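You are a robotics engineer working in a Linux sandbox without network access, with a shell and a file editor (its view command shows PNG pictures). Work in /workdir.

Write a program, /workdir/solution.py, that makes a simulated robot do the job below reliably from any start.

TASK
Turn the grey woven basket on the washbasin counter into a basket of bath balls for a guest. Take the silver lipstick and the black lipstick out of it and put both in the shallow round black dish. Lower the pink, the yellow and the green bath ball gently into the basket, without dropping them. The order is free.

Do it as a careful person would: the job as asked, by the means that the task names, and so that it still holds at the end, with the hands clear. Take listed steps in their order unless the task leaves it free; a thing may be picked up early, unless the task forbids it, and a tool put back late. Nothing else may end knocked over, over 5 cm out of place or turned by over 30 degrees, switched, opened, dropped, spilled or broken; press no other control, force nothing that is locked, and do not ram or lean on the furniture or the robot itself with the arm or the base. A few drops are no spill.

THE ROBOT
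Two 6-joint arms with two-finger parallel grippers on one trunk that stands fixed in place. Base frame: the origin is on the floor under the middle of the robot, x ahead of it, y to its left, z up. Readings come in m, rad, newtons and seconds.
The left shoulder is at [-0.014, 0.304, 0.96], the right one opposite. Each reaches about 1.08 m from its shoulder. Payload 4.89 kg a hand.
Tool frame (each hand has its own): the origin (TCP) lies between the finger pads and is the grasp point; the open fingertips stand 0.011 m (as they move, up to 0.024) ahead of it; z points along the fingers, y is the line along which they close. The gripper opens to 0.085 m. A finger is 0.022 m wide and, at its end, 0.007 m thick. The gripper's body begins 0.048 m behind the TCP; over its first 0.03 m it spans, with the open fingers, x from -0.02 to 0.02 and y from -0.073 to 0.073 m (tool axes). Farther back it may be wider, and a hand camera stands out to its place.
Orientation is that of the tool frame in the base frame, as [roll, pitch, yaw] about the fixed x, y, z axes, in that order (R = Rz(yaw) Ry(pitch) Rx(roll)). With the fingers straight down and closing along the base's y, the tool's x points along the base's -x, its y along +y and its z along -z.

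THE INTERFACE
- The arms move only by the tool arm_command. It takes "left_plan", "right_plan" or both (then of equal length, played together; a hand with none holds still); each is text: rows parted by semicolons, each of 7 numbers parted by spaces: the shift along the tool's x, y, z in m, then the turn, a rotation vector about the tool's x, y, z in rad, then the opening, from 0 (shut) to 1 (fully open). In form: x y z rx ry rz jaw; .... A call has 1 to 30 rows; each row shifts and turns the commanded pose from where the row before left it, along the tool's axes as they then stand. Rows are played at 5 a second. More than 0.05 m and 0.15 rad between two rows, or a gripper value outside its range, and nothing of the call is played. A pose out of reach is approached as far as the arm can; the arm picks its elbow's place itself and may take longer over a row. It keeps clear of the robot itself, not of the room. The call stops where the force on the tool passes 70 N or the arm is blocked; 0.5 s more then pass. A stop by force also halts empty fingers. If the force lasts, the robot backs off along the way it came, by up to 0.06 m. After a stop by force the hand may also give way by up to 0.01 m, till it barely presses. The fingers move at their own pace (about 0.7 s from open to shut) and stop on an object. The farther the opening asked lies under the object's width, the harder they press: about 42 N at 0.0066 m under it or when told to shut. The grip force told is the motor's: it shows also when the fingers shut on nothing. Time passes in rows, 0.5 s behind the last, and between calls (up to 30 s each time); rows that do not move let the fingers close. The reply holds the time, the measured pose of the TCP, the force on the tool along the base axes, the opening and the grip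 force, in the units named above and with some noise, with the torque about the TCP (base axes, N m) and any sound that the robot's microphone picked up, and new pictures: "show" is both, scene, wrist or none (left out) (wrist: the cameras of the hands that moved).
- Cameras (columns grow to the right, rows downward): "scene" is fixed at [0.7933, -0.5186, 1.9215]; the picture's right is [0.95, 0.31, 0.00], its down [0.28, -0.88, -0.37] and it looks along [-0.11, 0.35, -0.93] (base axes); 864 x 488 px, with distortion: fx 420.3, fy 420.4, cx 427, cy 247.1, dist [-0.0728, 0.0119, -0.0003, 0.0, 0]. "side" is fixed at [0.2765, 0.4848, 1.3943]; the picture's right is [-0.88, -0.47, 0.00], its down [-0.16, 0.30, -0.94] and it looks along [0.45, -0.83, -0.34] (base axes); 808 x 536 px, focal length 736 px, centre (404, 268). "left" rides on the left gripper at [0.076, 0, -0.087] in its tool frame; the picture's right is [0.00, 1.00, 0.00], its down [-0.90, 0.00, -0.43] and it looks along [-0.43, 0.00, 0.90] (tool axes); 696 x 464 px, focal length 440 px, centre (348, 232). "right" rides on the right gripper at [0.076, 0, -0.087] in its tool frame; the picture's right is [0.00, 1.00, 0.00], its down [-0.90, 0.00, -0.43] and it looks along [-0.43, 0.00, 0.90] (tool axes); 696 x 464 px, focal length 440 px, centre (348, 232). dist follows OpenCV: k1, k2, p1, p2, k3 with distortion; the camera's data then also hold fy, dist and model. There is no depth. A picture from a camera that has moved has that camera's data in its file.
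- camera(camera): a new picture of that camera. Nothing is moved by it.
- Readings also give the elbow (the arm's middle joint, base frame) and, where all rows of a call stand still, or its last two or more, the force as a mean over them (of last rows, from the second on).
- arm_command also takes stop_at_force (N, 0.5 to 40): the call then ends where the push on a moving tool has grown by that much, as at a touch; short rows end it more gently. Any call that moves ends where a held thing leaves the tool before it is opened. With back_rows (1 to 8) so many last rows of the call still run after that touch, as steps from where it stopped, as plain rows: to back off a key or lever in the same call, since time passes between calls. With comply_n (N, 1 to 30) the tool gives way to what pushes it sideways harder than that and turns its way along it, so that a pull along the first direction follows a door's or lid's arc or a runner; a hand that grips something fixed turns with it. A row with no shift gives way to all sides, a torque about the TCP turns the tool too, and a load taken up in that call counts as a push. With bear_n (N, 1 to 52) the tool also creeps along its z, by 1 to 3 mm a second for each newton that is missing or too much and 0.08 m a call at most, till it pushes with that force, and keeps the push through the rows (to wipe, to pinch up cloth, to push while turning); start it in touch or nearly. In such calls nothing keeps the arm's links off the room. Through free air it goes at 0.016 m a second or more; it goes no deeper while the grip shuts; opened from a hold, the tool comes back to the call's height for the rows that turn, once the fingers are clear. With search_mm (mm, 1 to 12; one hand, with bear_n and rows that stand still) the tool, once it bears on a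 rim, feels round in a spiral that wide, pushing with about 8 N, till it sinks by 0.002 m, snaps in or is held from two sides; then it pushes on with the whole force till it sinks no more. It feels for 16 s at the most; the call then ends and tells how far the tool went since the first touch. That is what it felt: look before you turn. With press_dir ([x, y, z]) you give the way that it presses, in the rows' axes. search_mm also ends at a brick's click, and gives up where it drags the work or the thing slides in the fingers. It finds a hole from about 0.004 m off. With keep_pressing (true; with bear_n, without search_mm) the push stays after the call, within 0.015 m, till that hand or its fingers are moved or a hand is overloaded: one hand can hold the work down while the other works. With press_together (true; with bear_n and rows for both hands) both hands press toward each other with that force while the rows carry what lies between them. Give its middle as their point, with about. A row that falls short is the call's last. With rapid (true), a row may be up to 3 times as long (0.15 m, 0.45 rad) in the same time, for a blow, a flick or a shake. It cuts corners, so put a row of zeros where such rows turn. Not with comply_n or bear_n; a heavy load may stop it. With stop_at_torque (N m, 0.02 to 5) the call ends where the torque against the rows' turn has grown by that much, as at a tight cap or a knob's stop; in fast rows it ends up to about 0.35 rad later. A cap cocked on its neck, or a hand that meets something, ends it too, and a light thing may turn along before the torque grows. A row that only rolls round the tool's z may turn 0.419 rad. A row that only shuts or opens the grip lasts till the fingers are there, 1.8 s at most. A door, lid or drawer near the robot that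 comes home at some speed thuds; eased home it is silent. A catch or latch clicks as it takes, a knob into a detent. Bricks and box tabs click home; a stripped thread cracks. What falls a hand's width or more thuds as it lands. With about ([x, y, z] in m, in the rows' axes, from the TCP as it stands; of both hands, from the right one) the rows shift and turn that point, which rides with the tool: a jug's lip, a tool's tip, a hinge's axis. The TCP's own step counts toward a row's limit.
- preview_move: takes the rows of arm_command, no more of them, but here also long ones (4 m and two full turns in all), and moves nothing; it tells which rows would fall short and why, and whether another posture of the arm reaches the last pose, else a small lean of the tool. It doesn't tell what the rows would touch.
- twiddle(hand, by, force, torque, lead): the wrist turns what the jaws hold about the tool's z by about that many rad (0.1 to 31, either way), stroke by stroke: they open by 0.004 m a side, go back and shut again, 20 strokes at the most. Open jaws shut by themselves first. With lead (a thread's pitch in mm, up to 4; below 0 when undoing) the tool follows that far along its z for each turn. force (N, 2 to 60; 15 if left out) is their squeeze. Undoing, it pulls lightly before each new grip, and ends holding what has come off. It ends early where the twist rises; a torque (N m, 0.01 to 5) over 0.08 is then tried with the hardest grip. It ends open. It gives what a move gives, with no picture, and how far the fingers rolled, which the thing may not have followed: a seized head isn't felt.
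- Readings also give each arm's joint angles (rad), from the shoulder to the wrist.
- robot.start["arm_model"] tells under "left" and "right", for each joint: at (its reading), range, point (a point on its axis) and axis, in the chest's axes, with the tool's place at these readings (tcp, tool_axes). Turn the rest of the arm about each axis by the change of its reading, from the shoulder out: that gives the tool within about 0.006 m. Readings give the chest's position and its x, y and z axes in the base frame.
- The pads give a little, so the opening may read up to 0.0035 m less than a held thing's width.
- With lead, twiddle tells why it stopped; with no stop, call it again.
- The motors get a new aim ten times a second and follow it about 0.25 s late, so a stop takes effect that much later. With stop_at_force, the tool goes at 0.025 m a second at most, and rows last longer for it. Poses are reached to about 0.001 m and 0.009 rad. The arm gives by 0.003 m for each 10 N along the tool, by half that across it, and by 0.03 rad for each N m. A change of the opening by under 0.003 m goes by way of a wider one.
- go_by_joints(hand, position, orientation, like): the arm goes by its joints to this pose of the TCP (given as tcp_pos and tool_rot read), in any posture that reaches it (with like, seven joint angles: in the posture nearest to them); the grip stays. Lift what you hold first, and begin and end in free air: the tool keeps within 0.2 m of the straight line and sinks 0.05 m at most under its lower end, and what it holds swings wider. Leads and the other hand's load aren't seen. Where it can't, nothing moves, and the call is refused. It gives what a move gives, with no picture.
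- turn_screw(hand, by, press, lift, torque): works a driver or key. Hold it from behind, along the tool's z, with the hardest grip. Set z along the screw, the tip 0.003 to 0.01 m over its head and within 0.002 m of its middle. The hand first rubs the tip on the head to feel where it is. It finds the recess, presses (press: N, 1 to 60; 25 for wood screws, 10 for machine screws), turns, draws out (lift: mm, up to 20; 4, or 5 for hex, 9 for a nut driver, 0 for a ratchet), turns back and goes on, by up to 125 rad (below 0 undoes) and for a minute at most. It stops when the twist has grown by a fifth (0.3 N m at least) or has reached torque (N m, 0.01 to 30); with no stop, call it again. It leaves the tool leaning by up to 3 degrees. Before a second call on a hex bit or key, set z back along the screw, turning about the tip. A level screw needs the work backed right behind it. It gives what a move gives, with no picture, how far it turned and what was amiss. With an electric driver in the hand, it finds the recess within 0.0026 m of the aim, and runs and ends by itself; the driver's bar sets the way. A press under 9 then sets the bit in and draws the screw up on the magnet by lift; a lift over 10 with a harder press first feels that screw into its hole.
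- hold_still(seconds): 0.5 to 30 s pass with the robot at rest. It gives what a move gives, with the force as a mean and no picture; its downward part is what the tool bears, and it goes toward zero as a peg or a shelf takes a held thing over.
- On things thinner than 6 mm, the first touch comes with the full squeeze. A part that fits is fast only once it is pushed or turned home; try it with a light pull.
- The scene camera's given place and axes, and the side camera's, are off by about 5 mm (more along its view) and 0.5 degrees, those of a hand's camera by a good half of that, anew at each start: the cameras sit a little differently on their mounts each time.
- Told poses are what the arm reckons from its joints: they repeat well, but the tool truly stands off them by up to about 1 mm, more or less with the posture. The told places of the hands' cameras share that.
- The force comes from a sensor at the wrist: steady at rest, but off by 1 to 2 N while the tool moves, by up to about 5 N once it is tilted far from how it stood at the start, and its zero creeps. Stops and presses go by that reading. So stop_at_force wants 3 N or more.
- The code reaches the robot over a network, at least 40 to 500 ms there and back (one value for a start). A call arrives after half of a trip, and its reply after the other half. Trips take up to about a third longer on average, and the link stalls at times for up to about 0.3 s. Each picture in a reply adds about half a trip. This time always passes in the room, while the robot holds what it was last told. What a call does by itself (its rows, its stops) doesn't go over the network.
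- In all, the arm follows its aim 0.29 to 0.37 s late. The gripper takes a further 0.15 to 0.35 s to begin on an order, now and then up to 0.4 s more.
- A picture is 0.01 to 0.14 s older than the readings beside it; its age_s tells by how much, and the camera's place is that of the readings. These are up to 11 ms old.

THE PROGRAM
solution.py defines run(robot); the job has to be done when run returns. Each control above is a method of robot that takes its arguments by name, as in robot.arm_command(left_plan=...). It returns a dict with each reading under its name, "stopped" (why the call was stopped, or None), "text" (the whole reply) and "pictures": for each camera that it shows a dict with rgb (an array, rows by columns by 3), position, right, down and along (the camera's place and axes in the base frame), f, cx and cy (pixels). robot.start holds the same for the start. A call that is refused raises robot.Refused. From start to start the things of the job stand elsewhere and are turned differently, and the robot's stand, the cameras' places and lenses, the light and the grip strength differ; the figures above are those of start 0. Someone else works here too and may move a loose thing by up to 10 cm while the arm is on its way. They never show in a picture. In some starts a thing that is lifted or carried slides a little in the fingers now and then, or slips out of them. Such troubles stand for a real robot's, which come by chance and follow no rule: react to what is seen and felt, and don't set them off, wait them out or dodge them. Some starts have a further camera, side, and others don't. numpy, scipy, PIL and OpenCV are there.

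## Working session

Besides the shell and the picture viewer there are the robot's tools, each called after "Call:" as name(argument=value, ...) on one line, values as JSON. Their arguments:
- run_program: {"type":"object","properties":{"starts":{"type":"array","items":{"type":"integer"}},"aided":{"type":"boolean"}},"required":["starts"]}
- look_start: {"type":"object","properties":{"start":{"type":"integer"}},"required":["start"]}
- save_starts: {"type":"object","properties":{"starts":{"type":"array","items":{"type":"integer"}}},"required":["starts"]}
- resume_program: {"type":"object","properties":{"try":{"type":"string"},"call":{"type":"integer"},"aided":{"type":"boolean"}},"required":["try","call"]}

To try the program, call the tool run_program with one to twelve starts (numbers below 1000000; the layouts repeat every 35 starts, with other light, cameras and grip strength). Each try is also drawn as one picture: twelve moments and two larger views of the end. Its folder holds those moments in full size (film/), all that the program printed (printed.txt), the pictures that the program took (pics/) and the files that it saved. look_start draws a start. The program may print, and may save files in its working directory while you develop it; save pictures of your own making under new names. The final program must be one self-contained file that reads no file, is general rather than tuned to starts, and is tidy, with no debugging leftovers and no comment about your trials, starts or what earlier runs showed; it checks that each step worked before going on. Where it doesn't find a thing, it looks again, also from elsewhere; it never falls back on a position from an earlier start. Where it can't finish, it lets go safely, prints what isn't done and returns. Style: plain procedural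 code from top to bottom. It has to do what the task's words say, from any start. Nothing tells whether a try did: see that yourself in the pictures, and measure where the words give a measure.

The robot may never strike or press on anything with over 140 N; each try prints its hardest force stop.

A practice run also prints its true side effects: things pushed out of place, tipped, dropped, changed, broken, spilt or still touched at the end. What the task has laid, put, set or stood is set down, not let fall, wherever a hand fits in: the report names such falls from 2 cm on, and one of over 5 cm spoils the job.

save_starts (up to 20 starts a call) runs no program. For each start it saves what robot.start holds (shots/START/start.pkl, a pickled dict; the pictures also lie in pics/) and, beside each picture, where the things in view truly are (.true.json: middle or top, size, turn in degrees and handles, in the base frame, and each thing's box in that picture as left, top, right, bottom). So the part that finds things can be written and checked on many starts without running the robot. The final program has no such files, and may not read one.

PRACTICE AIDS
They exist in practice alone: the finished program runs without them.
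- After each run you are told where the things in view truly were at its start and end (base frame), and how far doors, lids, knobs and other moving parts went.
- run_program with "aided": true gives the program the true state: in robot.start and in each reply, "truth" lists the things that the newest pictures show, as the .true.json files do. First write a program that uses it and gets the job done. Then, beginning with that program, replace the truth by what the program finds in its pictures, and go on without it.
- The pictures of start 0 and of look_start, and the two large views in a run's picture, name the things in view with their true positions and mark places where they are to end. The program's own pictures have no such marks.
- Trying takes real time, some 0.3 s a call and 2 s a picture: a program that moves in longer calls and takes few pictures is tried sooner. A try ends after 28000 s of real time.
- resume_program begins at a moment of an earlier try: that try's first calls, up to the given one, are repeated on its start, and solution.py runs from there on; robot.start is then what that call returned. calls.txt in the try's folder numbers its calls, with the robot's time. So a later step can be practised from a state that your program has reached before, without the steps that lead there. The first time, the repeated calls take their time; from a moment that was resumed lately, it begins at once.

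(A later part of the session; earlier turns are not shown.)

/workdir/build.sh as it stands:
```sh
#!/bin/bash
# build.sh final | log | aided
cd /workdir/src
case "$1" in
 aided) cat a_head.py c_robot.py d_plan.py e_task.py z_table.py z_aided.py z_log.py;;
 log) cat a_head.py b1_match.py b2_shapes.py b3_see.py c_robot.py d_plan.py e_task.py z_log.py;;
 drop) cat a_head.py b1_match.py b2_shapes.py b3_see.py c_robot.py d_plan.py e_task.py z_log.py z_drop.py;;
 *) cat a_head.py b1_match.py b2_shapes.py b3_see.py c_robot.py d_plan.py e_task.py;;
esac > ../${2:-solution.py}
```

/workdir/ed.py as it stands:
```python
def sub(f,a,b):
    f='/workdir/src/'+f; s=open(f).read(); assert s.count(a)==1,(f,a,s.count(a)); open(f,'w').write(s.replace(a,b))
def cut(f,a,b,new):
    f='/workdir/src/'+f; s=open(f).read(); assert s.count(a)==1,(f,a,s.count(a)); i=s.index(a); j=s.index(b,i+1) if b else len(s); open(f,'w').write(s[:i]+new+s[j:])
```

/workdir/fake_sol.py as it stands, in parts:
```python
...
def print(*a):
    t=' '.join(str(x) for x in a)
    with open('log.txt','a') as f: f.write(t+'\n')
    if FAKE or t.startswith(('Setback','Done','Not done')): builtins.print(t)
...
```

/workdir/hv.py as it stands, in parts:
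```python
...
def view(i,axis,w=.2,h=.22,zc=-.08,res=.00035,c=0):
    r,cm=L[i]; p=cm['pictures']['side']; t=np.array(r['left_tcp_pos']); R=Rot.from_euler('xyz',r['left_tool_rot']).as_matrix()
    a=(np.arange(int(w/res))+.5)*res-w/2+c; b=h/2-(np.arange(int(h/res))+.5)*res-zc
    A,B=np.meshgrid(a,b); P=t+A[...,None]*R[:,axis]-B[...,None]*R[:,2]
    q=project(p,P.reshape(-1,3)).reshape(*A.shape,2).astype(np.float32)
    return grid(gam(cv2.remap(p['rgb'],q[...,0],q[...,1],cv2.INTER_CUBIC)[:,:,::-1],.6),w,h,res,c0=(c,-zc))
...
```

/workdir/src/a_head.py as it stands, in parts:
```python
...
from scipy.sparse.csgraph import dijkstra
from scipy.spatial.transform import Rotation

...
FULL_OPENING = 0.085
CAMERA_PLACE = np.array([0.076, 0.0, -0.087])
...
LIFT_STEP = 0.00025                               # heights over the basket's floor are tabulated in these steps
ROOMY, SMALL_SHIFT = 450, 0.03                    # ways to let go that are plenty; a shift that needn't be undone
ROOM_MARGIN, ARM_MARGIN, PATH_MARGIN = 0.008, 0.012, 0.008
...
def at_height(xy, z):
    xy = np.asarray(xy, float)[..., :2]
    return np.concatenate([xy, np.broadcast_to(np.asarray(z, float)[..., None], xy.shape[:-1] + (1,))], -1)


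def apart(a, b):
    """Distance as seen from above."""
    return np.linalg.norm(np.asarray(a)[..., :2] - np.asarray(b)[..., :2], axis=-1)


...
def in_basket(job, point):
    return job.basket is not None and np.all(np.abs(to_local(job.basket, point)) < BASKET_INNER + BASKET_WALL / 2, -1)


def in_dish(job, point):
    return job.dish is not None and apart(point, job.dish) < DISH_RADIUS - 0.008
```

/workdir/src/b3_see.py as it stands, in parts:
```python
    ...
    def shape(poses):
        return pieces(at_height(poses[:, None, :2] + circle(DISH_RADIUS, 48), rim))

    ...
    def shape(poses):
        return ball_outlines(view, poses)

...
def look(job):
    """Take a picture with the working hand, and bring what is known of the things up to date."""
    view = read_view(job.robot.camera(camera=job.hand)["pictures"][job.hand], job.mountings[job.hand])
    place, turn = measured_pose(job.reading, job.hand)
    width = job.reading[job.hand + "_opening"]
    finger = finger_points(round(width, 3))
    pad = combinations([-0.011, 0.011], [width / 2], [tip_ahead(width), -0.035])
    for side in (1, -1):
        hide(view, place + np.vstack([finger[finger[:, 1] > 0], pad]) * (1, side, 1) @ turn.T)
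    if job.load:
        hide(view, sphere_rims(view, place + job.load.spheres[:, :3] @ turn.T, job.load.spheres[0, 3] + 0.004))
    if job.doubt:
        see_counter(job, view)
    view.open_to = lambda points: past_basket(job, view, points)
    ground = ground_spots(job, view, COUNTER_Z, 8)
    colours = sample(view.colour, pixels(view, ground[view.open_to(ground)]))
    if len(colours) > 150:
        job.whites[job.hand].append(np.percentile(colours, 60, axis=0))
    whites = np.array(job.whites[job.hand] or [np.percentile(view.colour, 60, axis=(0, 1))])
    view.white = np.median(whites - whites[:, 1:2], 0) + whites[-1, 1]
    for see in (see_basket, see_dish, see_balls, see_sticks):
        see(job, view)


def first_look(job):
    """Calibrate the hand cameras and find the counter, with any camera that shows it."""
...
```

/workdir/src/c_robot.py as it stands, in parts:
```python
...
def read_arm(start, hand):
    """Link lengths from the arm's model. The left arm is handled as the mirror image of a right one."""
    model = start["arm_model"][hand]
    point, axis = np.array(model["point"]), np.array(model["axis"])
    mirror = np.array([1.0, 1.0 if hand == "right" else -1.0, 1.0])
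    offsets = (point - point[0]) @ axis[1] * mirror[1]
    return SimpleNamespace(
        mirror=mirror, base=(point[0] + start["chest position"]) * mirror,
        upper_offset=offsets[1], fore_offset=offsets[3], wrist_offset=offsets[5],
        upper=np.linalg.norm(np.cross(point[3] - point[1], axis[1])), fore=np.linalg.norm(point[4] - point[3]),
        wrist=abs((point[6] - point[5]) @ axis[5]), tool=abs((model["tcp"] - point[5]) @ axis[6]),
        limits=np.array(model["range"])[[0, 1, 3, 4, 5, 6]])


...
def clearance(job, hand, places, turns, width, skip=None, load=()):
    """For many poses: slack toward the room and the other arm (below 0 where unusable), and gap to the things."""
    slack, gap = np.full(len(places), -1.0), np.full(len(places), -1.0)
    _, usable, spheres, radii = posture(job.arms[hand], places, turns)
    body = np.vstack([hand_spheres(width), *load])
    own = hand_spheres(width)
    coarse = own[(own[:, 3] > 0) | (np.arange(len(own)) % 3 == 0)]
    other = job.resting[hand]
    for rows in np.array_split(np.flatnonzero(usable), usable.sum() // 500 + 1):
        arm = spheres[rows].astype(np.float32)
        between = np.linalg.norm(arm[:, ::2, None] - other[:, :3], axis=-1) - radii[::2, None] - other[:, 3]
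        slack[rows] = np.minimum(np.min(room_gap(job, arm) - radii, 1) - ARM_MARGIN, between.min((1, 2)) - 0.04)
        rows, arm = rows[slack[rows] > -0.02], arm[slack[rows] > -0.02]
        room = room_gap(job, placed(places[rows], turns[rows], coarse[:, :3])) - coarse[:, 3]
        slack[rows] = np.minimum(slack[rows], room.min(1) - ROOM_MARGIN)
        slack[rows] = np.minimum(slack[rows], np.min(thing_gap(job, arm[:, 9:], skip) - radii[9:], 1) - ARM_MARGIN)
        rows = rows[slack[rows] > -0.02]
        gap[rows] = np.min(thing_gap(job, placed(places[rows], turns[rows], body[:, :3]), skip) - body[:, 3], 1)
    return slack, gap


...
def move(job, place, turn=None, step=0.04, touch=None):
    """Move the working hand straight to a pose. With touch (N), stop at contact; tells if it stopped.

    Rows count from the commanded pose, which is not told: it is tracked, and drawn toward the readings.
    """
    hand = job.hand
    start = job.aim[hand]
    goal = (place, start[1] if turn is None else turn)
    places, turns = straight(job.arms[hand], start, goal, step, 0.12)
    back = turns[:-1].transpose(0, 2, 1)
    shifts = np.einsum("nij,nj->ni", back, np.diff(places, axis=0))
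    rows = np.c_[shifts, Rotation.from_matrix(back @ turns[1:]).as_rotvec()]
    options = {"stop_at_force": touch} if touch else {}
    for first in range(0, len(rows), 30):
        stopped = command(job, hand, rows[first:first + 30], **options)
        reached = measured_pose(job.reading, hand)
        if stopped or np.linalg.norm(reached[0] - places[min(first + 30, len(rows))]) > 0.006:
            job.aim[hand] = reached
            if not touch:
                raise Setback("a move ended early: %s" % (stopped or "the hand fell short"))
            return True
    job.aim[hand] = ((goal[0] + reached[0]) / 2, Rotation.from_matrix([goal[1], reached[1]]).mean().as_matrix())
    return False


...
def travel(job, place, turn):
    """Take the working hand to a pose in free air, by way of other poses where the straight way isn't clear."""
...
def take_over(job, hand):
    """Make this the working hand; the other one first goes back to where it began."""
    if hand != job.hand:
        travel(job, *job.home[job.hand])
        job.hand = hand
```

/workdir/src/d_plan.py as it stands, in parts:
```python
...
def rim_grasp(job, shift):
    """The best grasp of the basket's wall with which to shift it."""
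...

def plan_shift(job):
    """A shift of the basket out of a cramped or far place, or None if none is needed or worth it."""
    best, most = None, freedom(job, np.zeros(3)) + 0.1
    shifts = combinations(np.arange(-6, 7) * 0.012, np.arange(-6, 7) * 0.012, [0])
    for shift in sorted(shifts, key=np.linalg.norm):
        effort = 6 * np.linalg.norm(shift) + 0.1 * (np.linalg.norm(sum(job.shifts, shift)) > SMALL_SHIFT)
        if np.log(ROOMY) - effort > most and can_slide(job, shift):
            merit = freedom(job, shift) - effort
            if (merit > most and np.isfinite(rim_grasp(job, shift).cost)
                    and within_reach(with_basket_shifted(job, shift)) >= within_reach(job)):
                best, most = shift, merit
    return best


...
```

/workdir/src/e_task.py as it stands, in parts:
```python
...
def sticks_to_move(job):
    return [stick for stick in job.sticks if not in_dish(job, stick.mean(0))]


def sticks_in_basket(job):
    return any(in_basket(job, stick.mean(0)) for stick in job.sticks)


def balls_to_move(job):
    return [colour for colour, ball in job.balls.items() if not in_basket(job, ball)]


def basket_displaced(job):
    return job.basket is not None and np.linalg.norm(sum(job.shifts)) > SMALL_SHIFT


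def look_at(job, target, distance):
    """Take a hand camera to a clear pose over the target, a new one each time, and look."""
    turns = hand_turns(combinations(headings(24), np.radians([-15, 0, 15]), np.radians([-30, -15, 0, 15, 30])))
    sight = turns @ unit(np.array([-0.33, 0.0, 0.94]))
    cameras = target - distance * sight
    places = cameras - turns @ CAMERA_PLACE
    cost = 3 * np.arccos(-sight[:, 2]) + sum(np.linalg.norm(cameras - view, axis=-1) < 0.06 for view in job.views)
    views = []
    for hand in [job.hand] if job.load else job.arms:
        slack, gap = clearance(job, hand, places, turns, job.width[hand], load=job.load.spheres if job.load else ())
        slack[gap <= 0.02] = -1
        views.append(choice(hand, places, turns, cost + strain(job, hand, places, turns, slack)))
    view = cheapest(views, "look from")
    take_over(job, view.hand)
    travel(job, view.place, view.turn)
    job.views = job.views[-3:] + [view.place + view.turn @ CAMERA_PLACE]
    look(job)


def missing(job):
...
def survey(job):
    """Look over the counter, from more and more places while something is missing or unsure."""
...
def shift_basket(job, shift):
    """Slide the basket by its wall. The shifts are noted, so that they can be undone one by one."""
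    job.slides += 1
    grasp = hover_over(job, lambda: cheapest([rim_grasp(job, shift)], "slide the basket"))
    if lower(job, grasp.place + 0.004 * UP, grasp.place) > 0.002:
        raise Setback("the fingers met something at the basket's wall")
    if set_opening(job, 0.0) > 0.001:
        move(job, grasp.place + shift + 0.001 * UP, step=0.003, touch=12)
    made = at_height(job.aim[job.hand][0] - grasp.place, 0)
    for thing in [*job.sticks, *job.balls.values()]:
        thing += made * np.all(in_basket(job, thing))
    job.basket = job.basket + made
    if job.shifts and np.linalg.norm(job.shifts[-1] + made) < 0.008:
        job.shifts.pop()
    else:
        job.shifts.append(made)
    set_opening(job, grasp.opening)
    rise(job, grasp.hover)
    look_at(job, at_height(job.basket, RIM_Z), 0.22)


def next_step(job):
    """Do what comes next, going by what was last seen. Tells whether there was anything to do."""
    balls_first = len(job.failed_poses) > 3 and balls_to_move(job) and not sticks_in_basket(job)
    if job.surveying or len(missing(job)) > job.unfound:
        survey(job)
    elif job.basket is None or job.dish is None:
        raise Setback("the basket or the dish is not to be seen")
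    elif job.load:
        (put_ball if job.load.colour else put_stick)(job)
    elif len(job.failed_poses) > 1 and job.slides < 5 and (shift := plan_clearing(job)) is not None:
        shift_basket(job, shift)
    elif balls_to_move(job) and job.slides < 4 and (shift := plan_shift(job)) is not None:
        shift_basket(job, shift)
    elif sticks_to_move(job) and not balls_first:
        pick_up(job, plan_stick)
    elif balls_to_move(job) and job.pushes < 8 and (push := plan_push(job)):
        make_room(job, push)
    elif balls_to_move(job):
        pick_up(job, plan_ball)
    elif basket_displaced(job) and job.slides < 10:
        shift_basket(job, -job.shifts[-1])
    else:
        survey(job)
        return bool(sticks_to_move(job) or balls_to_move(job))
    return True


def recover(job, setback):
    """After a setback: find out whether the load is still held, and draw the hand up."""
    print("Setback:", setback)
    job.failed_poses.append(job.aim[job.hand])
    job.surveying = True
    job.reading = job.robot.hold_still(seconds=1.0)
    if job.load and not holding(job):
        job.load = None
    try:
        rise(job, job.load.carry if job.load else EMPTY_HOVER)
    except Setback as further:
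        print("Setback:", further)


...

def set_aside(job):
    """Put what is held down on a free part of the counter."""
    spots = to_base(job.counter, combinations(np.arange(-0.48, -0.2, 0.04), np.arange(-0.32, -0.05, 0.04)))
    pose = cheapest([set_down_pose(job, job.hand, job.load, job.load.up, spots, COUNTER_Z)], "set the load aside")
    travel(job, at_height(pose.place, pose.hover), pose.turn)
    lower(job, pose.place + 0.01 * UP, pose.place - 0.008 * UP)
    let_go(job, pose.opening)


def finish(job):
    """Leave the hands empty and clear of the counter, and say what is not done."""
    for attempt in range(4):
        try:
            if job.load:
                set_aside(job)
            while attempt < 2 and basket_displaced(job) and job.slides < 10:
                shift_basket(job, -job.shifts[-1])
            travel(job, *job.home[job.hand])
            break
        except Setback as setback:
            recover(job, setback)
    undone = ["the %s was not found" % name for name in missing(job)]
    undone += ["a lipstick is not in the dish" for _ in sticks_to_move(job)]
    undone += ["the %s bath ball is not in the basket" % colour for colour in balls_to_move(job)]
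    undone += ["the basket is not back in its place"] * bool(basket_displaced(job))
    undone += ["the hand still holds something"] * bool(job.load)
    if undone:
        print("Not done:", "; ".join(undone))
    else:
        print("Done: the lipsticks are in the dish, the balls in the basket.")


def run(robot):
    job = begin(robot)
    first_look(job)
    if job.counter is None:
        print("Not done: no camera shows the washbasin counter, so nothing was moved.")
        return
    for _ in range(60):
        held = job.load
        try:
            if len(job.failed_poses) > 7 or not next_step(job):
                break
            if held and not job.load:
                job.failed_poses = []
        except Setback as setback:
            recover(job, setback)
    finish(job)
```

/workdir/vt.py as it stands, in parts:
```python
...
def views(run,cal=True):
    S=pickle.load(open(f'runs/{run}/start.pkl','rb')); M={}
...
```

```bash
cd /workdir; cat > /tmp/e1.py <<'E'
from ed import *
sub('c_robot.py','between = np.linalg.norm(arm[:, ::2, None] - other[:, :3], axis=-1) - radii[::2, None] - other[:, 3]','between = cdist(arm.reshape(-1, 3), other[:, :3]) - other[:, 3]\n        between = between.min(1, initial=1).reshape(arm.shape[:2]) - radii')
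sub('c_robot.py','between.min((1, 2)) - 0.04)','between.min(1) - 0.04)')
sub('a_head.py','from scipy.spatial.transform','from scipy.spatial.distance import cdist\nfrom scipy.spatial.transform')
sub('a_head.py','ROOMY, SMALL_SHIFT = 450, 0.03 ','ROOMY, SMALL_SHIFT = 450, 0.04 ')
sub('c_robot.py','    goal = (place, start[1] if turn is None else turn)\n','    goal = job.goal = (place, start[1] if turn is None else turn)\n')
sub('e_task.py','job.failed_poses.append(job.aim[job.hand])','job.failed_poses.append(job.goal or job.aim[job.hand])')
sub('e_task.py','''    take_over(job, view.hand)
    travel(job, view.place, view.turn)
    job.views = job.views[-3:] + [view.place + view.turn @ CAMERA_PLACE]
''','''    job.views = job.views[-3:] + [view.place + view.turn @ CAMERA_PLACE]
    take_over(job, view.hand)
    travel(job, view.place, view.turn)
''')
sub('e_task.py','''def sticks_in_basket(job):
    return any(in_basket(job, stick.mean(0)) for stick in job.sticks)


''','')
sub('a_head.py','''def in_dish(job, point):''','''def sticks_in_basket(job):
    return any(in_basket(job, stick.mean(0)) for stick in job.sticks)


def in_dish(job, point):''')
sub('b3_see.py','''        see(job, view)
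''','''        see(job, view)
    if not job.stations and sticks_in_basket(job):
        job.stations = [job.basket]
''')
sub('e_task.py','''def basket_displaced(job):
    return job.basket is not None and np.linalg.norm(sum(job.shifts)) > SMALL_SHIFT
''','''def basket_displaced(job):
    return job.basket is not None and out_of_place(job, job.basket) > SMALL_SHIFT
''')
sub('d_plan.py','''def plan_shift(job):''','''def out_of_place(job, basket):
    """How far a frame of the basket is from where it first stood."""
    return apart(basket, job.stations[0]) if job.stations else 0.0


def plan_shift(job):''')
sub('d_plan.py','0.1 * (np.linalg.norm(sum(job.shifts, shift)) > SMALL_SHIFT)','0.1 * (out_of_place(job, job.basket + shift) > SMALL_SHIFT - 0.01)')
open('/workdir/src/d_plan.py','a').write('''

def plan_return(job):
    """A shift of the basket back to where it first stood, or else to an earlier place on its way, or None."""
    for share in (1, 0.6):
        for station in job.stations:
            shift = at_height(share * (station - job.basket), 0)
            if np.linalg.norm(shift) > 0.012 and np.isfinite(rim_grasp(job, shift).cost):
                return shift
    return None
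''')
sub('e_task.py','"""Slide the basket by its wall. The shifts are noted, so that they can be undone one by one."""','"""Slide the basket by its wall. Its stations are noted, so that it can be taken back the same way."""')
sub('e_task.py','''    job.basket = job.basket + made
    if job.shifts and np.linalg.norm(job.shifts[-1] + made) < 0.008:
        job.shifts.pop()
    else:
        job.shifts.append(made)
''','''    stations, job.basket = job.stations or [job.basket], job.basket + made
    earlier = np.flatnonzero(apart(stations, job.basket) < 0.008)
    job.stations = stations[:earlier[0] + 1] if len(earlier) else stations + [job.basket]
''')
sub('e_task.py','''    elif basket_displaced(job) and job.slides < 10:
        shift_basket(job, -job.shifts[-1])
    else:
        survey(job)
        return bool(sticks_to_move(job) or balls_to_move(job))
''','''    elif (shift := plan_return(job)) is not None:
        shift_basket(job, shift)
    else:
        survey(job)
        return bool(sticks_to_move(job) or balls_to_move(job)) or plan_return(job) is not None
''')
sub('e_task.py','''            while attempt < 2 and basket_displaced(job) and job.slides < 10:
                shift_basket(job, -job.shifts[-1])
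''','''            while attempt < 2 and (shift := plan_return(job)) is not None:
                shift_basket(job, shift)
''')
sub('e_task.py','''def basket_displaced(job):
    return job.basket is not None and out_of_place(job, job.basket) > SMALL_SHIFT


''','')
sub('d_plan.py','''def plan_return(job):
    """A shift of the basket back to where it first stood, or else to an earlier place on its way, or None."""
    for share in (1, 0.6):
''','''def basket_displaced(job):
    return job.basket is not None and out_of_place(job, job.basket) > SMALL_SHIFT


def plan_return(job):
    """A shift of a displaced basket back to where it first stood, else to an earlier place on its way, or None."""
    for share in (1, 0.6) if basket_displaced(job) and job.slides < 10 else ():
''')
cut('e_task.py','    return SimpleNamespace(\n        robot=robot','\n\ndef set_aside','''    return SimpleNamespace(
        robot=robot, reading=start, hand=next(iter(arms), None), arms=arms, home=home, aim=dict(home), goal=None,
        resting=resting, width=dict.fromkeys(arms, FULL_OPENING), load=None, failed_poses=[], pushes=0, slides=0,
        mountings={}, whites={hand: [] for hand in arms}, views=[], surveying=True, unfound=0, counter=None,
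        doubt=0.025, basket=None, stations=[], dish=None, posts=[], post_votes=None, balls={}, sticks=[], sightings=[])
''')
sub('e_task.py','''    if job.counter is None:
        print("Not done: no camera shows the washbasin counter, so nothing was moved.")
        return
''','''    if job.counter is None or not job.arms:
        reason = "no camera shows the washbasin counter" if job.arms else "neither arm starts in a usable posture"
        print("Not done: %s, so nothing was moved." % reason)
        return
''')
E
PYTHONPATH=. python /tmp/e1.py; grep -n "shifts\b" src/*.py | grep -v "^src/b" ; cat src/z_aided.py | head -80
```

```text
src/c_robot.py:263:    shifts = np.einsum("nij,nj->ni", back, np.diff(places, axis=0))
src/c_robot.py:264:    rows = np.c_[shifts, Rotation.from_matrix(back @ turns[1:]).as_rotvec()]
src/d_plan.py:372:    shifts = combinations(np.arange(-6, 7) * 0.012, np.arange(-6, 7) * 0.012, [0])
src/d_plan.py:373:    for shift in sorted(shifts, key=np.linalg.norm):


def pieces(*lines):
    """Cut lines, each given by its points, into straight pieces: an array of piece, end and coordinate."""
    return np.concatenate([np.stack([line[..., :-1, :], line[..., 1:, :]], -2) for line in lines], -3)


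def moved_by(frames, outline):
    """An outline of local x, y and height, put in many frames (x, y, turn)."""
    flat = to_base(frames.T[:, :, None, None], outline)
    return at_height(flat, outline[..., 2])
def rim_outline(margin, count):
    """A rectangle round the basket's opening, without the rounded corners."""
    corners = np.array([(1, 1), (-1, 1), (-1, -1), (1, -1), (1, 1)]) * (BASKET_INNER + margin)
    sides = [np.linspace(0.94 * a + 0.06 * b, 0.06 * a + 0.94 * b, count + 1) for a, b in zip(corners, corners[1:])]
    return pieces(*at_height(sides, RIM_Z))


def _names(truth,name): return [t for t in truth if t['name']==name]
def _proj(p,P):
    d=np.asarray(P)-p['position']; z=d@p['along']; return np.array([p['f']*(d@p['right'])/z+p['cx'],p['f']*(d@p['down'])/z+p['cy']])
def _absorb(job,truth,pic):
    tcp=job.aim[job.hand][0]; turn=job.aim[job.hand][1]
    def inview(P):
        if pic is None: return True
        q=_proj(pic,P); return 30<q[0]<666 and 30<q[1]<250
    b=_names(truth,'woven basket')
    if b: job.basket=np.array([*b[0]['centre'][:2],np.radians(b[0]['yaw'])])
    elif job.basket is not None and inview(at_height(job.basket,RIM_Z)): job.basket=None
    d=_names(truth,'ring dish')
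    if d:
        f=[*d[0]['centre'][:2],np.radians(d[0]['yaw'])]
        job.dish=to_base(f,(-0.0007,0.0018)); job.posts=[to_base(f,POST_LOCAL)]
    seen=[np.array(t['centre'])-[0,0,.002] for t in _names(truth,'bath fizzer')]
    if job.load and job.load.colour:
        held=[s for s in seen if np.linalg.norm(s-tcp)<0.04]
        if held:
            c=(held[0]-tcp)@turn; print('    ball in hand',(c*1000).round(1))
        seen=[s for s in seen if np.linalg.norm(s-tcp)>=0.04]
    old=dict(job.balls); new={}
    for c in list(old):
        m=[i for i,s in enumerate(seen) if np.linalg.norm(s-old[c])<0.02]
        if m: new[c]=seen.pop(m[0]); del old[c]
    for s in seen:
        free=[c for c in COLOURS if c not in new and not(job.load and job.load.colour==c)]
        if not free: continue
        c=min(free,key=lambda c: np.linalg.norm(old[c]-s) if c in old else 0.11)
        if c in old: print('    BALL MOVED',old[c],s)
        new[c]=s; old.pop(c,None)
    new.update({c:s for c,s in old.items() if not inview(s) or in_basket(job,s)})
    job.balls=new
    sticks=[]; caps=_names(truth,'lipstick cap')
    for t in _names(truth,'lipstick'):
        c=np.array(t['centre']); cap=[np.array(k['centre']) for k in caps if np.linalg.norm(np.array(k['centre'])-c)<0.021]
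        ax=unit(cap[0]-c) if cap and t['tilt']>5 else UP
        if t['tilt']>5: print('    TILTED',t,caps)
        if job.load and not job.load.colour and np.linalg.norm(c-tcp)<0.06:
            print('    stick in hand',((c-tcp)@turn*1000).round(1),'expected',(job.load.ends.T@[.535,.465]*1000).round(1)); continue
        sticks.append(np.array([c-0.0335*ax,c+0.0385*ax]))
    for s in job.sticks:
        if all(apart(s.mean(0),k.mean(0))>0.015 for k in sticks) and len(sticks)+bool(job.load and not job.load.colour)<2 and (not inview(s[1]) or job.load): sticks.append(s)
    job.sticks=sticks
POST_LOCAL=(0.052,0.014)
def first_look(job):
    truth=job.robot.start['truth']
    b=_names(truth,'woven basket')[0]['centre']; d=_names(truth,'ring dish')[0]['centre']
    k=np.argmin(np.linalg.norm(LAYOUTS[:,:4]-[*b[:2],*d[:2]],axis=1)); print('layout',k)
    job.counter=LAYOUTS[k,4:]; job.doubt=0; _absorb(job,truth,None)
def look(job):
    r=job.robot.camera(camera=job.hand); _absorb(job,r['truth'],r['pictures'][job.hand])
    if job.basket is not None:
        print('    basket',(job.basket*[1,1,57.3]).round(3),'balls in',[(to_local(job.basket,b)*1000).round().tolist()+[round(b[2],3)] for b in job.balls.values() if in_basket(job,b)])
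```

```bash
cd /workdir; python - <<'E'
from ed import *
sub('z_aided.py','    job.sticks=sticks\n','    job.sticks=sticks\n    if not job.stations and sticks_in_basket(job): job.stations=[job.basket]\n')
E
./build.sh aided fake_sol.py; (python fake.py 3 31 103 28 > /tmp/f1.txt &  python fake.py 33 4 63 0 > /tmp/f2.txt; wait); cat /tmp/f1.txt /tmp/f2.txt; ./build.sh log; awk 'length>120' src/[a-e]*.py
```

```text
3 cpu 24 sim 205 {'right'} falls [0, 0, 0, 0, 6, 5] [] Done: the lipsticks are in the dish, the balls in the basket.
31 cpu 16 sim 197 {'right'} falls [0, 0, 0, 0, 7, 11] [] Done: the lipsticks are in the dish, the balls in the basket.
103 cpu 17 sim 232 {'right'} falls [0, 0, 0, 0, 6, 5] [] Done: the lipsticks are in the dish, the balls in the basket.
28 cpu 45 sim 288 {'right', 'left'} falls [0, 0, 0, 18, 20, 11] [] Done: the lipsticks are in the dish, the balls in the basket.
33 cpu 28 sim 232 {'right'} falls [0, 0, 0, 0, 6, 5] [] Done: the lipsticks are in the dish, the balls in the basket.
4 cpu 21 sim 184 {'right'} falls [0, 0, 0, 7, 10] [] Done: the lipsticks are in the dish, the balls in the basket.
63 cpu 47 sim 281 {'left', 'right'} falls [0, 0, 0, 18, 20, 11] [] Done: the lipsticks are in the dish, the balls in the basket.
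0 cpu 12 sim 168 {'right'} falls [0, 0, 0, 7, 11] [] Done: the lipsticks are in the dish, the balls in the basket.
```

Call:
run_program(starts=[60,66,85,86,88,89,90,91,92,93,94], aided=true)

```text
start 60: the program ran to its end; ended at 326 s after 142 calls; force stops 0; side effects: none; picture: runs/021_start60/film.png
truly, at the start (base frame, m): lipstick middle [0.829, -0.29, 0.887], turned -34.0 degrees; ring dish middle [0.92, -0.437, 0.912], turned -135.0 degrees; lipstick middle [0.82, -0.343, 0.887], turned -34.0 degrees; bath fizzer middle [0.778, -0.141, 0.874], turned -135.0 degrees; woven basket middle [0.804, -0.299, 0.894], turned -44.0 degrees; bath fizzer middle [0.741, -0.204, 0.874], turned -59.0 degrees; bath fizzer middle [0.665, -0.264, 0.874], turned 12.0 degrees; basin tap lever middle [0.707, -0.698, 0.953], turned to -0.0 degrees (shut 0.0, open 25.0); basin tap heat collar middle [0.72, -0.711, 0.936], turned to 0.0 degrees (shut 45.0, open -45.0)
truly, at the end (base frame, m): lipstick middle [0.922, -0.417, 0.888], turned -104.0 degrees; ring dish middle [0.92, -0.437, 0.912], turned -135.0 degrees; lipstick middle [0.902, -0.449, 0.888], turned -79.0 degrees; bath fizzer middle [0.799, -0.332, 0.878], turned -149.0 degrees; woven basket middle [0.804, -0.301, 0.894], turned -45.0 degrees; bath fizzer middle [0.798, -0.273, 0.878], turned -19.0 degrees; bath fizzer middle [0.845, -0.306, 0.878], turned -53.0 degrees; basin tap lever middle [0.707, -0.698, 0.953], turned to -0.0 degrees (shut 0.0, open 25.0); basin tap heat collar middle [0.72, -0.711, 0.936], turned to 0.0 degrees (shut 45.0, open -45.0)
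truly, parts that move: basin tap lever turns from 0 (shut) to 25 (open) degrees: -0 at the start, -0 to -0 on the way, -0 at the end; basin tap heat collar turns from 45 (shut) to -45 (open) degrees: 0 at the start, 0 to 0 on the way, 0 at the end; spray trigger turns from 0 (shut) to 22 (open) degrees: -0 at the start, -0 to -0 on the way, -0 at the end; soap dispenser pump slides from 0 (shut) to 14 (open) mm: -0 at the start, -0 to -0 on the way, -0 at the end
Setback: the grip missed
Done: the lipsticks are in the dish, the balls in the basket.

start 66: the program ran to its end; ended at 330 s after 152 calls; force stops 0; side effects: none; picture: runs/021_start66/film.png
truly, at the start (base frame, m): lipstick middle [0.803, 0.027, 0.887], turned -63.0 degrees; ring dish middle [0.96, 0.041, 0.912], turned -90.0 degrees; lipstick middle [0.77, -0.014, 0.887], turned -63.0 degrees; bath fizzer middle [0.639, 0.162, 0.874], turned 60.0 degrees; woven basket middle [0.777, 0.032, 0.894], turned -73.0 degrees; bath fizzer middle [0.63, 0.08, 0.874], turned -90.0 degrees; bath fizzer middle [0.648, -0.006, 0.874], turned 143.0 degrees; room spray bottle middle [0.654, 0.233, 1.179], turned -160.0 degrees; scent refill box middle [0.715, 0.228, 1.169], turned -84.0 degrees; candle glass middle [0.648, 0.358, 1.117], turned -90.0 degrees; first aid tin lid middle [0.612, 0.468, 1.155], turned to -0.0 degrees (shut 0.0, open 100.0); first aid tin middle [0.612, 0.468, 1.111], turned -90.0 degrees; heater stop valve middle [0.638, 0.421, 1.378], turned to 90.0 degrees (shut 0.0, open 90.0); eucalyptus lotion bottle middle [0.715, 0.452, 1.159], turned -70.0 degrees; eucalyptus lotion bottle cap middle [0.715, 0.452, 1.237], turned -70.0 degrees; toothpaste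 box middle [0.634, 0.564, 1.13], turned -87.0 degrees
truly, at the end (base frame, m): lipstick middle [0.942, 0.04, 0.888], turned -63.0 degrees; ring dish middle [0.96, 0.041, 0.912], turned -90.0 degrees; lipstick middle [0.973, 0.058, 0.888], turned -163.0 degrees; bath fizzer middle [0.756, 0.01, 0.878], turned -25.0 degrees; woven basket middle [0.778, 0.028, 0.894], turned -75.0 degrees; bath fizzer middle [0.787, 0.052, 0.878], turned -96.0 degrees; bath fizzer middle [0.81, 0.002, 0.878], turned 125.0 degrees; room spray bottle middle [0.654, 0.233, 1.179], turned -160.0 degrees; scent refill box middle [0.715, 0.228, 1.169], turned -84.0 degrees; candle glass middle [0.648, 0.358, 1.117], turned -90.0 degrees; first aid tin lid middle [0.612, 0.468, 1.155], turned to -0.0 degrees (shut 0.0, open 100.0); first aid tin middle [0.612, 0.468, 1.111], turned -90.0 degrees; heater stop valve middle [0.638, 0.421, 1.378], turned to 90.0 degrees (shut 0.0, open 90.0); eucalyptus lotion bottle middle [0.715, 0.452, 1.159], turned -70.0 degrees; eucalyptus lotion bottle cap middle [0.715, 0.452, 1.237], turned -70.0 degrees; toothpaste box middle [0.634, 0.564, 1.13], turned -87.0 degrees
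truly, parts that move: first aid tin lid turns from 0 (shut) to 100 (open) degrees: -0 at the start, -0 to -0 on the way, -0 at the end; heater stop valve turns from 0 (shut) to 90 (open) degrees: 90 at the start, 90 to 90 on the way, 90 at the end; soap dispenser pump slides from 0 (shut) to 14 (open) mm: -0 at the start, -0 to -0 on the way, -0 at the end
Done: the lipsticks are in the dish, the balls in the basket.

start 85: the program ran to its end; ended at 294 s after 133 calls; force stops 0; side effects: none; picture: runs/021_start85/film.png
truly, at the start (base frame, m): lipstick middle [0.793, -0.372, 0.887], turned -125.0 degrees; ring dish middle [0.885, -0.473, 0.912], turned -135.0 degrees; lipstick middle [0.741, -0.362, 0.887], turned -125.0 degrees; bath fizzer middle [0.767, -0.22, 0.874], turned -43.0 degrees; woven basket middle [0.785, -0.346, 0.894], turned -135.0 degrees; bath fizzer middle [0.715, -0.149, 0.874], turned -41.0 degrees; bath fizzer middle [0.621, -0.273, 0.874], turned -166.0 degrees; room spray bottle middle [0.804, -0.121, 1.179], turned 155.0 degrees; spray trigger middle [0.815, -0.096, 1.238], turned to -0.0 degrees (shut 0.0, open 22.0)
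truly, at the end (base frame, m): lipstick middle [0.872, -0.458, 0.888], turned -180.0 degrees; ring dish middle [0.885, -0.473, 0.912], turned -135.0 degrees; lipstick middle [0.903, -0.462, 0.888], turned -30.0 degrees; bath fizzer middle [0.781, -0.373, 0.878], turned -132.0 degrees; woven basket middle [0.788, -0.345, 0.894], turned -135.0 degrees; bath fizzer middle [0.778, -0.322, 0.887], turned 61.0 degrees; bath fizzer middle [0.83, -0.34, 0.878], turned -150.0 degrees; room spray bottle middle [0.804, -0.121, 1.179], turned 155.0 degrees; spray trigger middle [0.815, -0.096, 1.238], turned to -0.0 degrees (shut 0.0, open 22.0)
truly, parts that move: spray trigger turns from 0 (shut) to 22 (open) degrees: -0 at the start, -0 to -0 on the way, -0 at the end; soap dispenser pump slides from 0 (shut) to 14 (open) mm: -0 at the start, -0 to -0 on the way, -0 at the end
Done: the lipsticks are in the dish, the balls in the basket.

start 86: the program ran to its end; ended at 272 s after 127 calls; force stops 0; side effects: none; picture: runs/021_start86/film.png
truly, at the start (base frame, m): lipstick middle [0.829, -0.336, 0.887], turned -125.0 degrees; ring dish middle [0.92, -0.437, 0.912], turned -135.0 degrees; bath fizzer middle [0.765, -0.112, 0.874], turned -142.0 degrees; woven basket middle [0.82, -0.311, 0.894], turned -135.0 degrees; bath fizzer middle [0.633, -0.211, 0.874], turned -89.0 degrees; bath fizzer middle [0.7, -0.274, 0.874], turned 98.0 degrees
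truly, at the end (base frame, m): lipstick middle [0.896, -0.375, 0.888], turned -180.0 degrees; ring dish middle [0.907, -0.395, 0.912], turned -132.0 degrees; lipstick middle [0.927, -0.384, 0.888], turned 160.0 degrees; bath fizzer middle [0.799, -0.299, 0.888], turned -48.0 degrees; woven basket middle [0.82, -0.311, 0.894], turned -135.0 degrees; bath fizzer middle [0.816, -0.349, 0.878], turned -80.0 degrees; bath fizzer middle [0.855, -0.306, 0.878], turned 61.0 degrees
truly, parts that move: spray trigger turns from 0 (shut) to 22 (open) degrees: -0 at the start, -0 to -0 on the way, -0 at the end; soap dispenser pump slides from 0 (shut) to 14 (open) mm: -0 at the start, -0 to -0 on the way, -0 at the end; first aid tin lid turns from 0 (shut) to 100 (open) degrees: -0 at the start, -0 to -0 on the way, -0 at the end
Done: the lipsticks are in the dish, the balls in the basket.

start 88: the program ran to its end; ended at 283 s after 139 calls; force stops 0; side effects: none; picture: runs/021_start88/film.png
truly, at the start (base frame, m): lipstick middle [0.829, -0.336, 0.887], turned -125.0 degrees; ring dish middle [0.92, -0.437, 0.912], turned -135.0 degrees; lipstick middle [0.776, -0.327, 0.887], turned -125.0 degrees; bath fizzer middle [0.745, -0.109, 0.874], turned -85.0 degrees; woven basket middle [0.82, -0.311, 0.894], turned -135.0 degrees; bath fizzer middle [0.681, -0.201, 0.874], turned -31.0 degrees; bath fizzer middle [0.726, -0.257, 0.874], turned -139.0 degrees
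truly, at the end (base frame, m): lipstick middle [0.902, -0.426, 0.888], turned -180.0 degrees; ring dish middle [0.92, -0.437, 0.912], turned -135.0 degrees; lipstick middle [0.931, -0.42, 0.888], turned -10.0 degrees; bath fizzer middle [0.844, -0.317, 0.886], turned -161.0 degrees; woven basket middle [0.816, -0.306, 0.894], turned -134.0 degrees; bath fizzer middle [0.82, -0.266, 0.878], turned -37.0 degrees; bath fizzer middle [0.789, -0.308, 0.878], turned -155.0 degrees
truly, parts that move: spray trigger turns from 0 (shut) to 22 (open) degrees: -0 at the start, -0 to -0 on the way, -0 at the end; soap dispenser pump slides from 0 (shut) to 14 (open) mm: -0 at the start, -0 to -0 on the way, -0 at the end; first aid tin lid turns from 0 (shut) to 100 (open) degrees: -0 at the start, -0 to -0 on the way, -0 at the end
Setback: the ball could not be lowered nearer than 24 mm to the basket's floor
Done: the lipsticks are in the dish, the balls in the basket.

start 89: the program ran to its end; ended at 272 s after 137 calls; force stops 0; side effects: none; picture: runs/021_start89/film.png
truly, at the start (base frame, m): lipstick middle [0.795, -0.279, 0.887], turned 44.0 degrees; ring dish middle [0.92, -0.437, 0.912], turned -135.0 degrees; lipstick middle [0.844, -0.299, 0.887], turned 44.0 degrees; bath fizzer middle [0.627, -0.209, 0.874], turned 54.0 degrees; woven basket middle [0.798, -0.306, 0.894], turned 34.0 degrees; bath fizzer middle [0.738, -0.107, 0.874], turned 117.0 degrees; bath fizzer middle [0.686, -0.247, 0.874], turned -135.0 degrees
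truly, at the end (base frame, m): lipstick middle [0.912, -0.419, 0.888], turned -116.0 degrees; ring dish middle [0.92, -0.437, 0.912], turned -135.0 degrees; lipstick middle [0.904, -0.45, 0.888], turned -66.0 degrees; bath fizzer middle [0.768, -0.303, 0.878], turned -7.0 degrees; woven basket middle [0.799, -0.304, 0.894], turned 34.0 degrees; bath fizzer middle [0.817, -0.314, 0.878], turned 50.0 degrees; bath fizzer middle [0.812, -0.266, 0.878], turned -155.0 degrees
truly, parts that move: spray trigger turns from 0 (shut) to 22 (open) degrees: -0 at the start, -0 to -0 on the way, -0 at the end; soap dispenser pump slides from 0 (shut) to 14 (open) mm: -0 at the start, -0 to -0 on the way, -0 at the end; left vanity door turns from 0 (shut) to 88 (open) degrees: 0 at the start, 0 to 0 on the way, 0 at the end; first aid tin lid turns from 0 (shut) to 100 (open) degrees: -0 at the start, -0 to -0 on the way, -0 at the end
Done: the lipsticks are in the dish, the balls in the basket.

start 90: the program ran to its end; ended at 260 s after 130 calls; force stops 0; side effects: none; picture: runs/021_start90/film.png
truly, at the start (base frame, m): ring dish middle [0.92, -0.437, 0.912], turned -135.0 degrees; lipstick middle [0.867, -0.323, 0.887], turned 59.0 degrees; bath fizzer middle [0.804, -0.155, 0.874], turned 74.0 degrees; woven basket middle [0.825, -0.342, 0.894], turned 49.0 degrees; bath fizzer middle [0.66, -0.187, 0.874], turned 39.0 degrees; bath fizzer middle [0.733, -0.29, 0.874], turned 33.0 degrees; room spray bottle middle [0.839, -0.086, 1.179], turned 155.0 degrees; spray trigger middle [0.851, -0.061, 1.238], turned to -0.0 degrees (shut 0.0, open 22.0); scent refill box middle [0.879, -0.132, 1.169], turned -129.0 degrees
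truly, at the end (base frame, m): lipstick middle [0.911, -0.42, 0.888], turned -116.0 degrees; ring dish middle [0.92, -0.437, 0.912], turned -135.0 degrees; lipstick middle [0.941, -0.429, 0.888], turned -26.0 degrees; bath fizzer middle [0.794, -0.343, 0.887], turned 176.0 degrees; woven basket middle [0.824, -0.344, 0.894], turned 49.0 degrees; bath fizzer middle [0.853, -0.337, 0.878], turned 24.0 degrees; bath fizzer middle [0.822, -0.386, 0.878], turned 63.0 degrees; room spray bottle middle [0.839, -0.086, 1.179], turned 155.0 degrees; spray trigger middle [0.851, -0.061, 1.238], turned to -0.0 degrees (shut 0.0, open 22.0); scent refill box middle [0.879, -0.132, 1.169], turned -129.0 degrees
truly, parts that move: spray trigger turns from 0 (shut) to 22 (open) degrees: -0 at the start, -0 to -0 on the way, -0 at the end; soap dispenser pump slides from 0 (shut) to 14 (open) mm: -0 at the start, -0 to -0 on the way, -0 at the end; left vanity door turns from 0 (shut) to 88 (open) degrees: 0 at the start, 0 to 0 on the way, 0 at the end
Done: the lipsticks are in the dish, the balls in the basket.

start 91: the program ran to its end; ended at 288 s after 133 calls; force stops 0; side effects: none; picture: runs/021_start91/film.png
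truly, at the start (base frame, m): lipstick middle [0.572, -0.555, 0.887], turned 152.0 degrees; ring dish middle [0.708, -0.649, 0.912], turned -135.0 degrees; lipstick middle [0.575, -0.502, 0.887], turned 152.0 degrees; bath fizzer middle [0.586, -0.375, 0.874], turned -140.0 degrees; woven basket middle [0.596, -0.544, 0.894], turned 142.0 degrees; bath fizzer middle [0.539, -0.303, 0.874], turned 38.0 degrees; bath fizzer middle [0.474, -0.46, 0.874], turned -135.0 degrees; scent refill box middle [0.667, -0.344, 1.169], turned -129.0 degrees; room spray bottle middle [0.627, -0.298, 1.179], turned 155.0 degrees; spray trigger middle [0.639, -0.273, 1.238], turned to -0.0 degrees (shut 0.0, open 22.0); lipstick cap middle [0.575, -0.502, 0.904], turned 152.0 degrees; lipstick cap middle [0.572, -0.555, 0.904], turned 152.0 degrees; soap dispenser pump middle [0.695, -0.779, 1.029], slid to -0.0 (shut 0.0, open 0.014); first aid tin lid middle [0.764, -0.102, 1.155], turned to -0.0 degrees (shut 0.0, open 100.0); candle glass middle [0.711, -0.205, 1.117], turned -135.0 degrees; heater stop valve middle [0.749, -0.153, 1.378], turned to 90.0 degrees (shut 0.0, open 90.0)
truly, at the end (base frame, m): lipstick middle [0.698, -0.631, 0.888], turned -153.0 degrees; ring dish middle [0.708, -0.649, 0.912], turned -135.0 degrees; lipstick middle [0.727, -0.641, 0.888], turned -13.0 degrees; bath fizzer middle [0.563, -0.544, 0.878], turned -90.0 degrees; woven basket middle [0.596, -0.548, 0.894], turned 142.0 degrees; bath fizzer middle [0.614, -0.537, 0.878], turned 35.0 degrees; bath fizzer middle [0.605, -0.587, 0.878], turned -91.0 degrees; scent refill box middle [0.667, -0.344, 1.169], turned -129.0 degrees; room spray bottle middle [0.627, -0.298, 1.179], turned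 155.0 degrees; spray trigger middle [0.639, -0.273, 1.238], turned to -0.0 degrees (shut 0.0, open 22.0); soap dispenser pump middle [0.695, -0.779, 1.029], slid to -0.0 (shut 0.0, open 0.014); lipstick cap middle [0.698, -0.631, 0.905], turned -153.0 degrees; first aid tin lid middle [0.764, -0.102, 1.155], turned to -0.0 degrees (shut 0.0, open 100.0); candle glass middle [0.711, -0.205, 1.117], turned -135.0 degrees; heater stop valve middle [0.749, -0.153, 1.378], turned to 90.0 degrees (shut 0.0, open 90.0); first aid tin middle [0.764, -0.102, 1.111], turned -135.0 degrees
truly, parts that move: spray trigger turns from 0 (shut) to 22 (open) degrees: -0 at the start, -0 to -0 on the way, -0 at the end; soap dispenser pump slides from 0 (shut) to 14 (open) mm: -0 at the start, -0 to -0 on the way, -0 at the end; first aid tin lid turns from 0 (shut) to 100 (open) degrees: -0 at the start, -0 to -0 on the way, -0 at the end; heater stop valve turns from 0 (shut) to 90 (open) degrees: 90 at the start, 90 to 90 on the way, 90 at the end
Done: the lipsticks are in the dish, the balls in the basket.

start 92: the program ran to its end; ended at 352 s after 150 calls; force stops 0; side effects: none; picture: runs/021_start92/film.png
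truly, at the start (base frame, m): lipstick middle [0.793, -0.372, 0.887], turned -125.0 degrees; ring dish middle [0.885, -0.473, 0.912], turned -135.0 degrees; lipstick middle [0.741, -0.362, 0.887], turned -125.0 degrees; bath fizzer middle [0.757, -0.23, 0.874], turned -27.0 degrees; woven basket middle [0.785, -0.346, 0.894], turned -135.0 degrees; bath fizzer middle [0.672, -0.195, 0.874], turned -46.0 degrees; bath fizzer middle [0.611, -0.252, 0.874], turned -27.0 degrees; room spray bottle middle [0.804, -0.121, 1.179], turned 155.0 degrees; spray trigger middle [0.815, -0.096, 1.238], turned to -0.0 degrees (shut 0.0, open 22.0); scent refill box middle [0.844, -0.167, 1.169], turned -129.0 degrees; lipstick cap middle [0.741, -0.362, 0.904], turned -125.0 degrees; candle glass middle [0.888, -0.028, 1.117], turned -135.0 degrees
truly, at the end (base frame, m): lipstick middle [0.887, -0.449, 0.888], turned 81.0 degrees; ring dish middle [0.885, -0.473, 0.912], turned -135.0 degrees; lipstick middle [0.867, -0.483, 0.888], turned -80.0 degrees; bath fizzer middle [0.809, -0.343, 0.878], turned 1.0 degrees; woven basket middle [0.789, -0.334, 0.894], turned -134.0 degrees; bath fizzer middle [0.76, -0.34, 0.878], turned -55.0 degrees; bath fizzer middle [0.793, -0.295, 0.878], turned -30.0 degrees; room spray bottle middle [0.804, -0.121, 1.179], turned 155.0 degrees; spray trigger middle [0.815, -0.096, 1.238], turned to -0.0 degrees (shut 0.0, open 22.0); scent refill box middle [0.844, -0.167, 1.169], turned -129.0 degrees; candle glass middle [0.888, -0.028, 1.117], turned -135.0 degrees
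truly, parts that move: spray trigger turns from 0 (shut) to 22 (open) degrees: -0 at the start, -0 to -0 on the way, -0 at the end; soap dispenser pump slides from 0 (shut) to 14 (open) mm: -0 at the start, -0 to -0 on the way, -0 at the end
Setback: the things are not where they were
Setback: the things are not where they were
Setback: the grip missed
Done: the lipsticks are in the dish, the balls in the basket.

start 93: the program ran to its end; ended at 235 s after 131 calls; force stops 0; side effects: none; picture: runs/021_start93/film.png
truly, at the start (base frame, m): ring dish middle [0.88, -0.418, 0.912], turned -113.0 degrees; bath fizzer middle [0.771, -0.117, 0.874], turned 108.0 degrees; woven basket middle [0.808, -0.275, 0.894], turned -141.0 degrees; bath fizzer middle [0.714, -0.177, 0.874], turned -135.0 degrees; bath fizzer middle [0.686, -0.247, 0.874], turned -135.0 degrees; lipstick cap middle [0.763, -0.286, 0.904], turned -131.0 degrees; basin tap lever middle [0.707, -0.698, 0.953], turned to -0.0 degrees (shut 0.0, open 25.0); soap dispenser pump middle [0.907, -0.566, 1.029], slid to -0.0 (shut 0.0, open 0.014); lipstick cap middle [0.814, -0.301, 0.904], turned -131.0 degrees; basin tap heat collar middle [0.72, -0.711, 0.936], turned to 0.0 degrees (shut 45.0, open -45.0); worn soap middle [0.782, -0.619, 0.883], turned -123.0 degrees; scent refill box middle [0.879, -0.132, 1.169], turned -129.0 degrees
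truly, at the end (base frame, m): lipstick middle [0.882, -0.399, 0.888], turned -133.0 degrees; ring dish middle [0.88, -0.418, 0.912], turned -113.0 degrees; lipstick middle [0.861, -0.419, 0.888], turned -118.0 degrees; bath fizzer middle [0.784, -0.264, 0.887], turned -151.0 degrees; woven basket middle [0.809, -0.278, 0.894], turned -140.0 degrees; bath fizzer middle [0.803, -0.317, 0.878], turned -125.0 degrees; bath fizzer middle [0.836, -0.273, 0.878], turned 180.0 degrees; basin tap lever middle [0.707, -0.698, 0.953], turned to -0.0 degrees (shut 0.0, open 25.0); soap dispenser pump middle [0.907, -0.566, 1.029], slid to -0.0 (shut 0.0, open 0.014); basin tap heat collar middle [0.72, -0.711, 0.936], turned to 0.0 degrees (shut 45.0, open -45.0); lipstick cap middle [0.861, -0.419, 0.905], turned -118.0 degrees; worn soap middle [0.782, -0.619, 0.883], turned -123.0 degrees; lipstick cap middle [0.882, -0.399, 0.905], turned -133.0 degrees; scent refill box middle [0.879, -0.132, 1.169], turned -129.0 degrees
truly, parts that move: basin tap lever turns from 0 (shut) to 25 (open) degrees: -0 at the start, -0 to -0 on the way, -0 at the end; soap dispenser pump slides from 0 (shut) to 14 (open) mm: -0 at the start, -0 to -0 on the way, -0 at the end; basin tap heat collar turns from 45 (shut) to -45 (open) degrees: 0 at the start, 0 to 0 on the way, 0 at the end; spray trigger turns from 0 (shut) to 22 (open) degrees: -0 at the start, -0 to -0 on the way, -0 at the end; first aid tin lid turns from 0 (shut) to 100 (open) degrees: -0 at the start, -0 to -0 on the way, -0 at the end
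Done: the lipsticks are in the dish, the balls in the basket.

start 94: the program ran to its end; ended at 294 s after 132 calls; force stops 0; side effects: none; picture: runs/021_start94/film.png
truly, at the start (base frame, m): lipstick middle [0.787, -0.349, 0.887], turned 160.0 degrees; ring dish middle [0.92, -0.437, 0.912], turned -135.0 degrees; lipstick middle [0.783, -0.296, 0.887], turned 160.0 degrees; bath fizzer middle [0.814, -0.162, 0.874], turned 135.0 degrees; woven basket middle [0.81, -0.334, 0.894], turned 150.0 degrees; bath fizzer middle [0.724, -0.136, 0.874], turned 69.0 degrees; bath fizzer middle [0.69, -0.26, 0.874], turned 111.0 degrees
truly, at the end (base frame, m): lipstick middle [0.91, -0.42, 0.888], turned -175.0 degrees; ring dish middle [0.92, -0.437, 0.912], turned -135.0 degrees; lipstick middle [0.903, -0.449, 0.888], turned -70.0 degrees; bath fizzer middle [0.814, -0.309, 0.887], turned 149.0 degrees; woven basket middle [0.809, -0.334, 0.894], turned 150.0 degrees; bath fizzer middle [0.821, -0.364, 0.878], turned 18.0 degrees; bath fizzer middle [0.769, -0.34, 0.878], turned 106.0 degrees
truly, parts that move: spray trigger turns from 0 (shut) to 22 (open) degrees: -0 at the start, -0 to -0 on the way, -0 at the end; soap dispenser pump slides from 0 (shut) to 14 (open) mm: -0 at the start, -0 to -0 on the way, -0 at the end
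Done: the lipsticks are in the dish, the balls in the basket.
```

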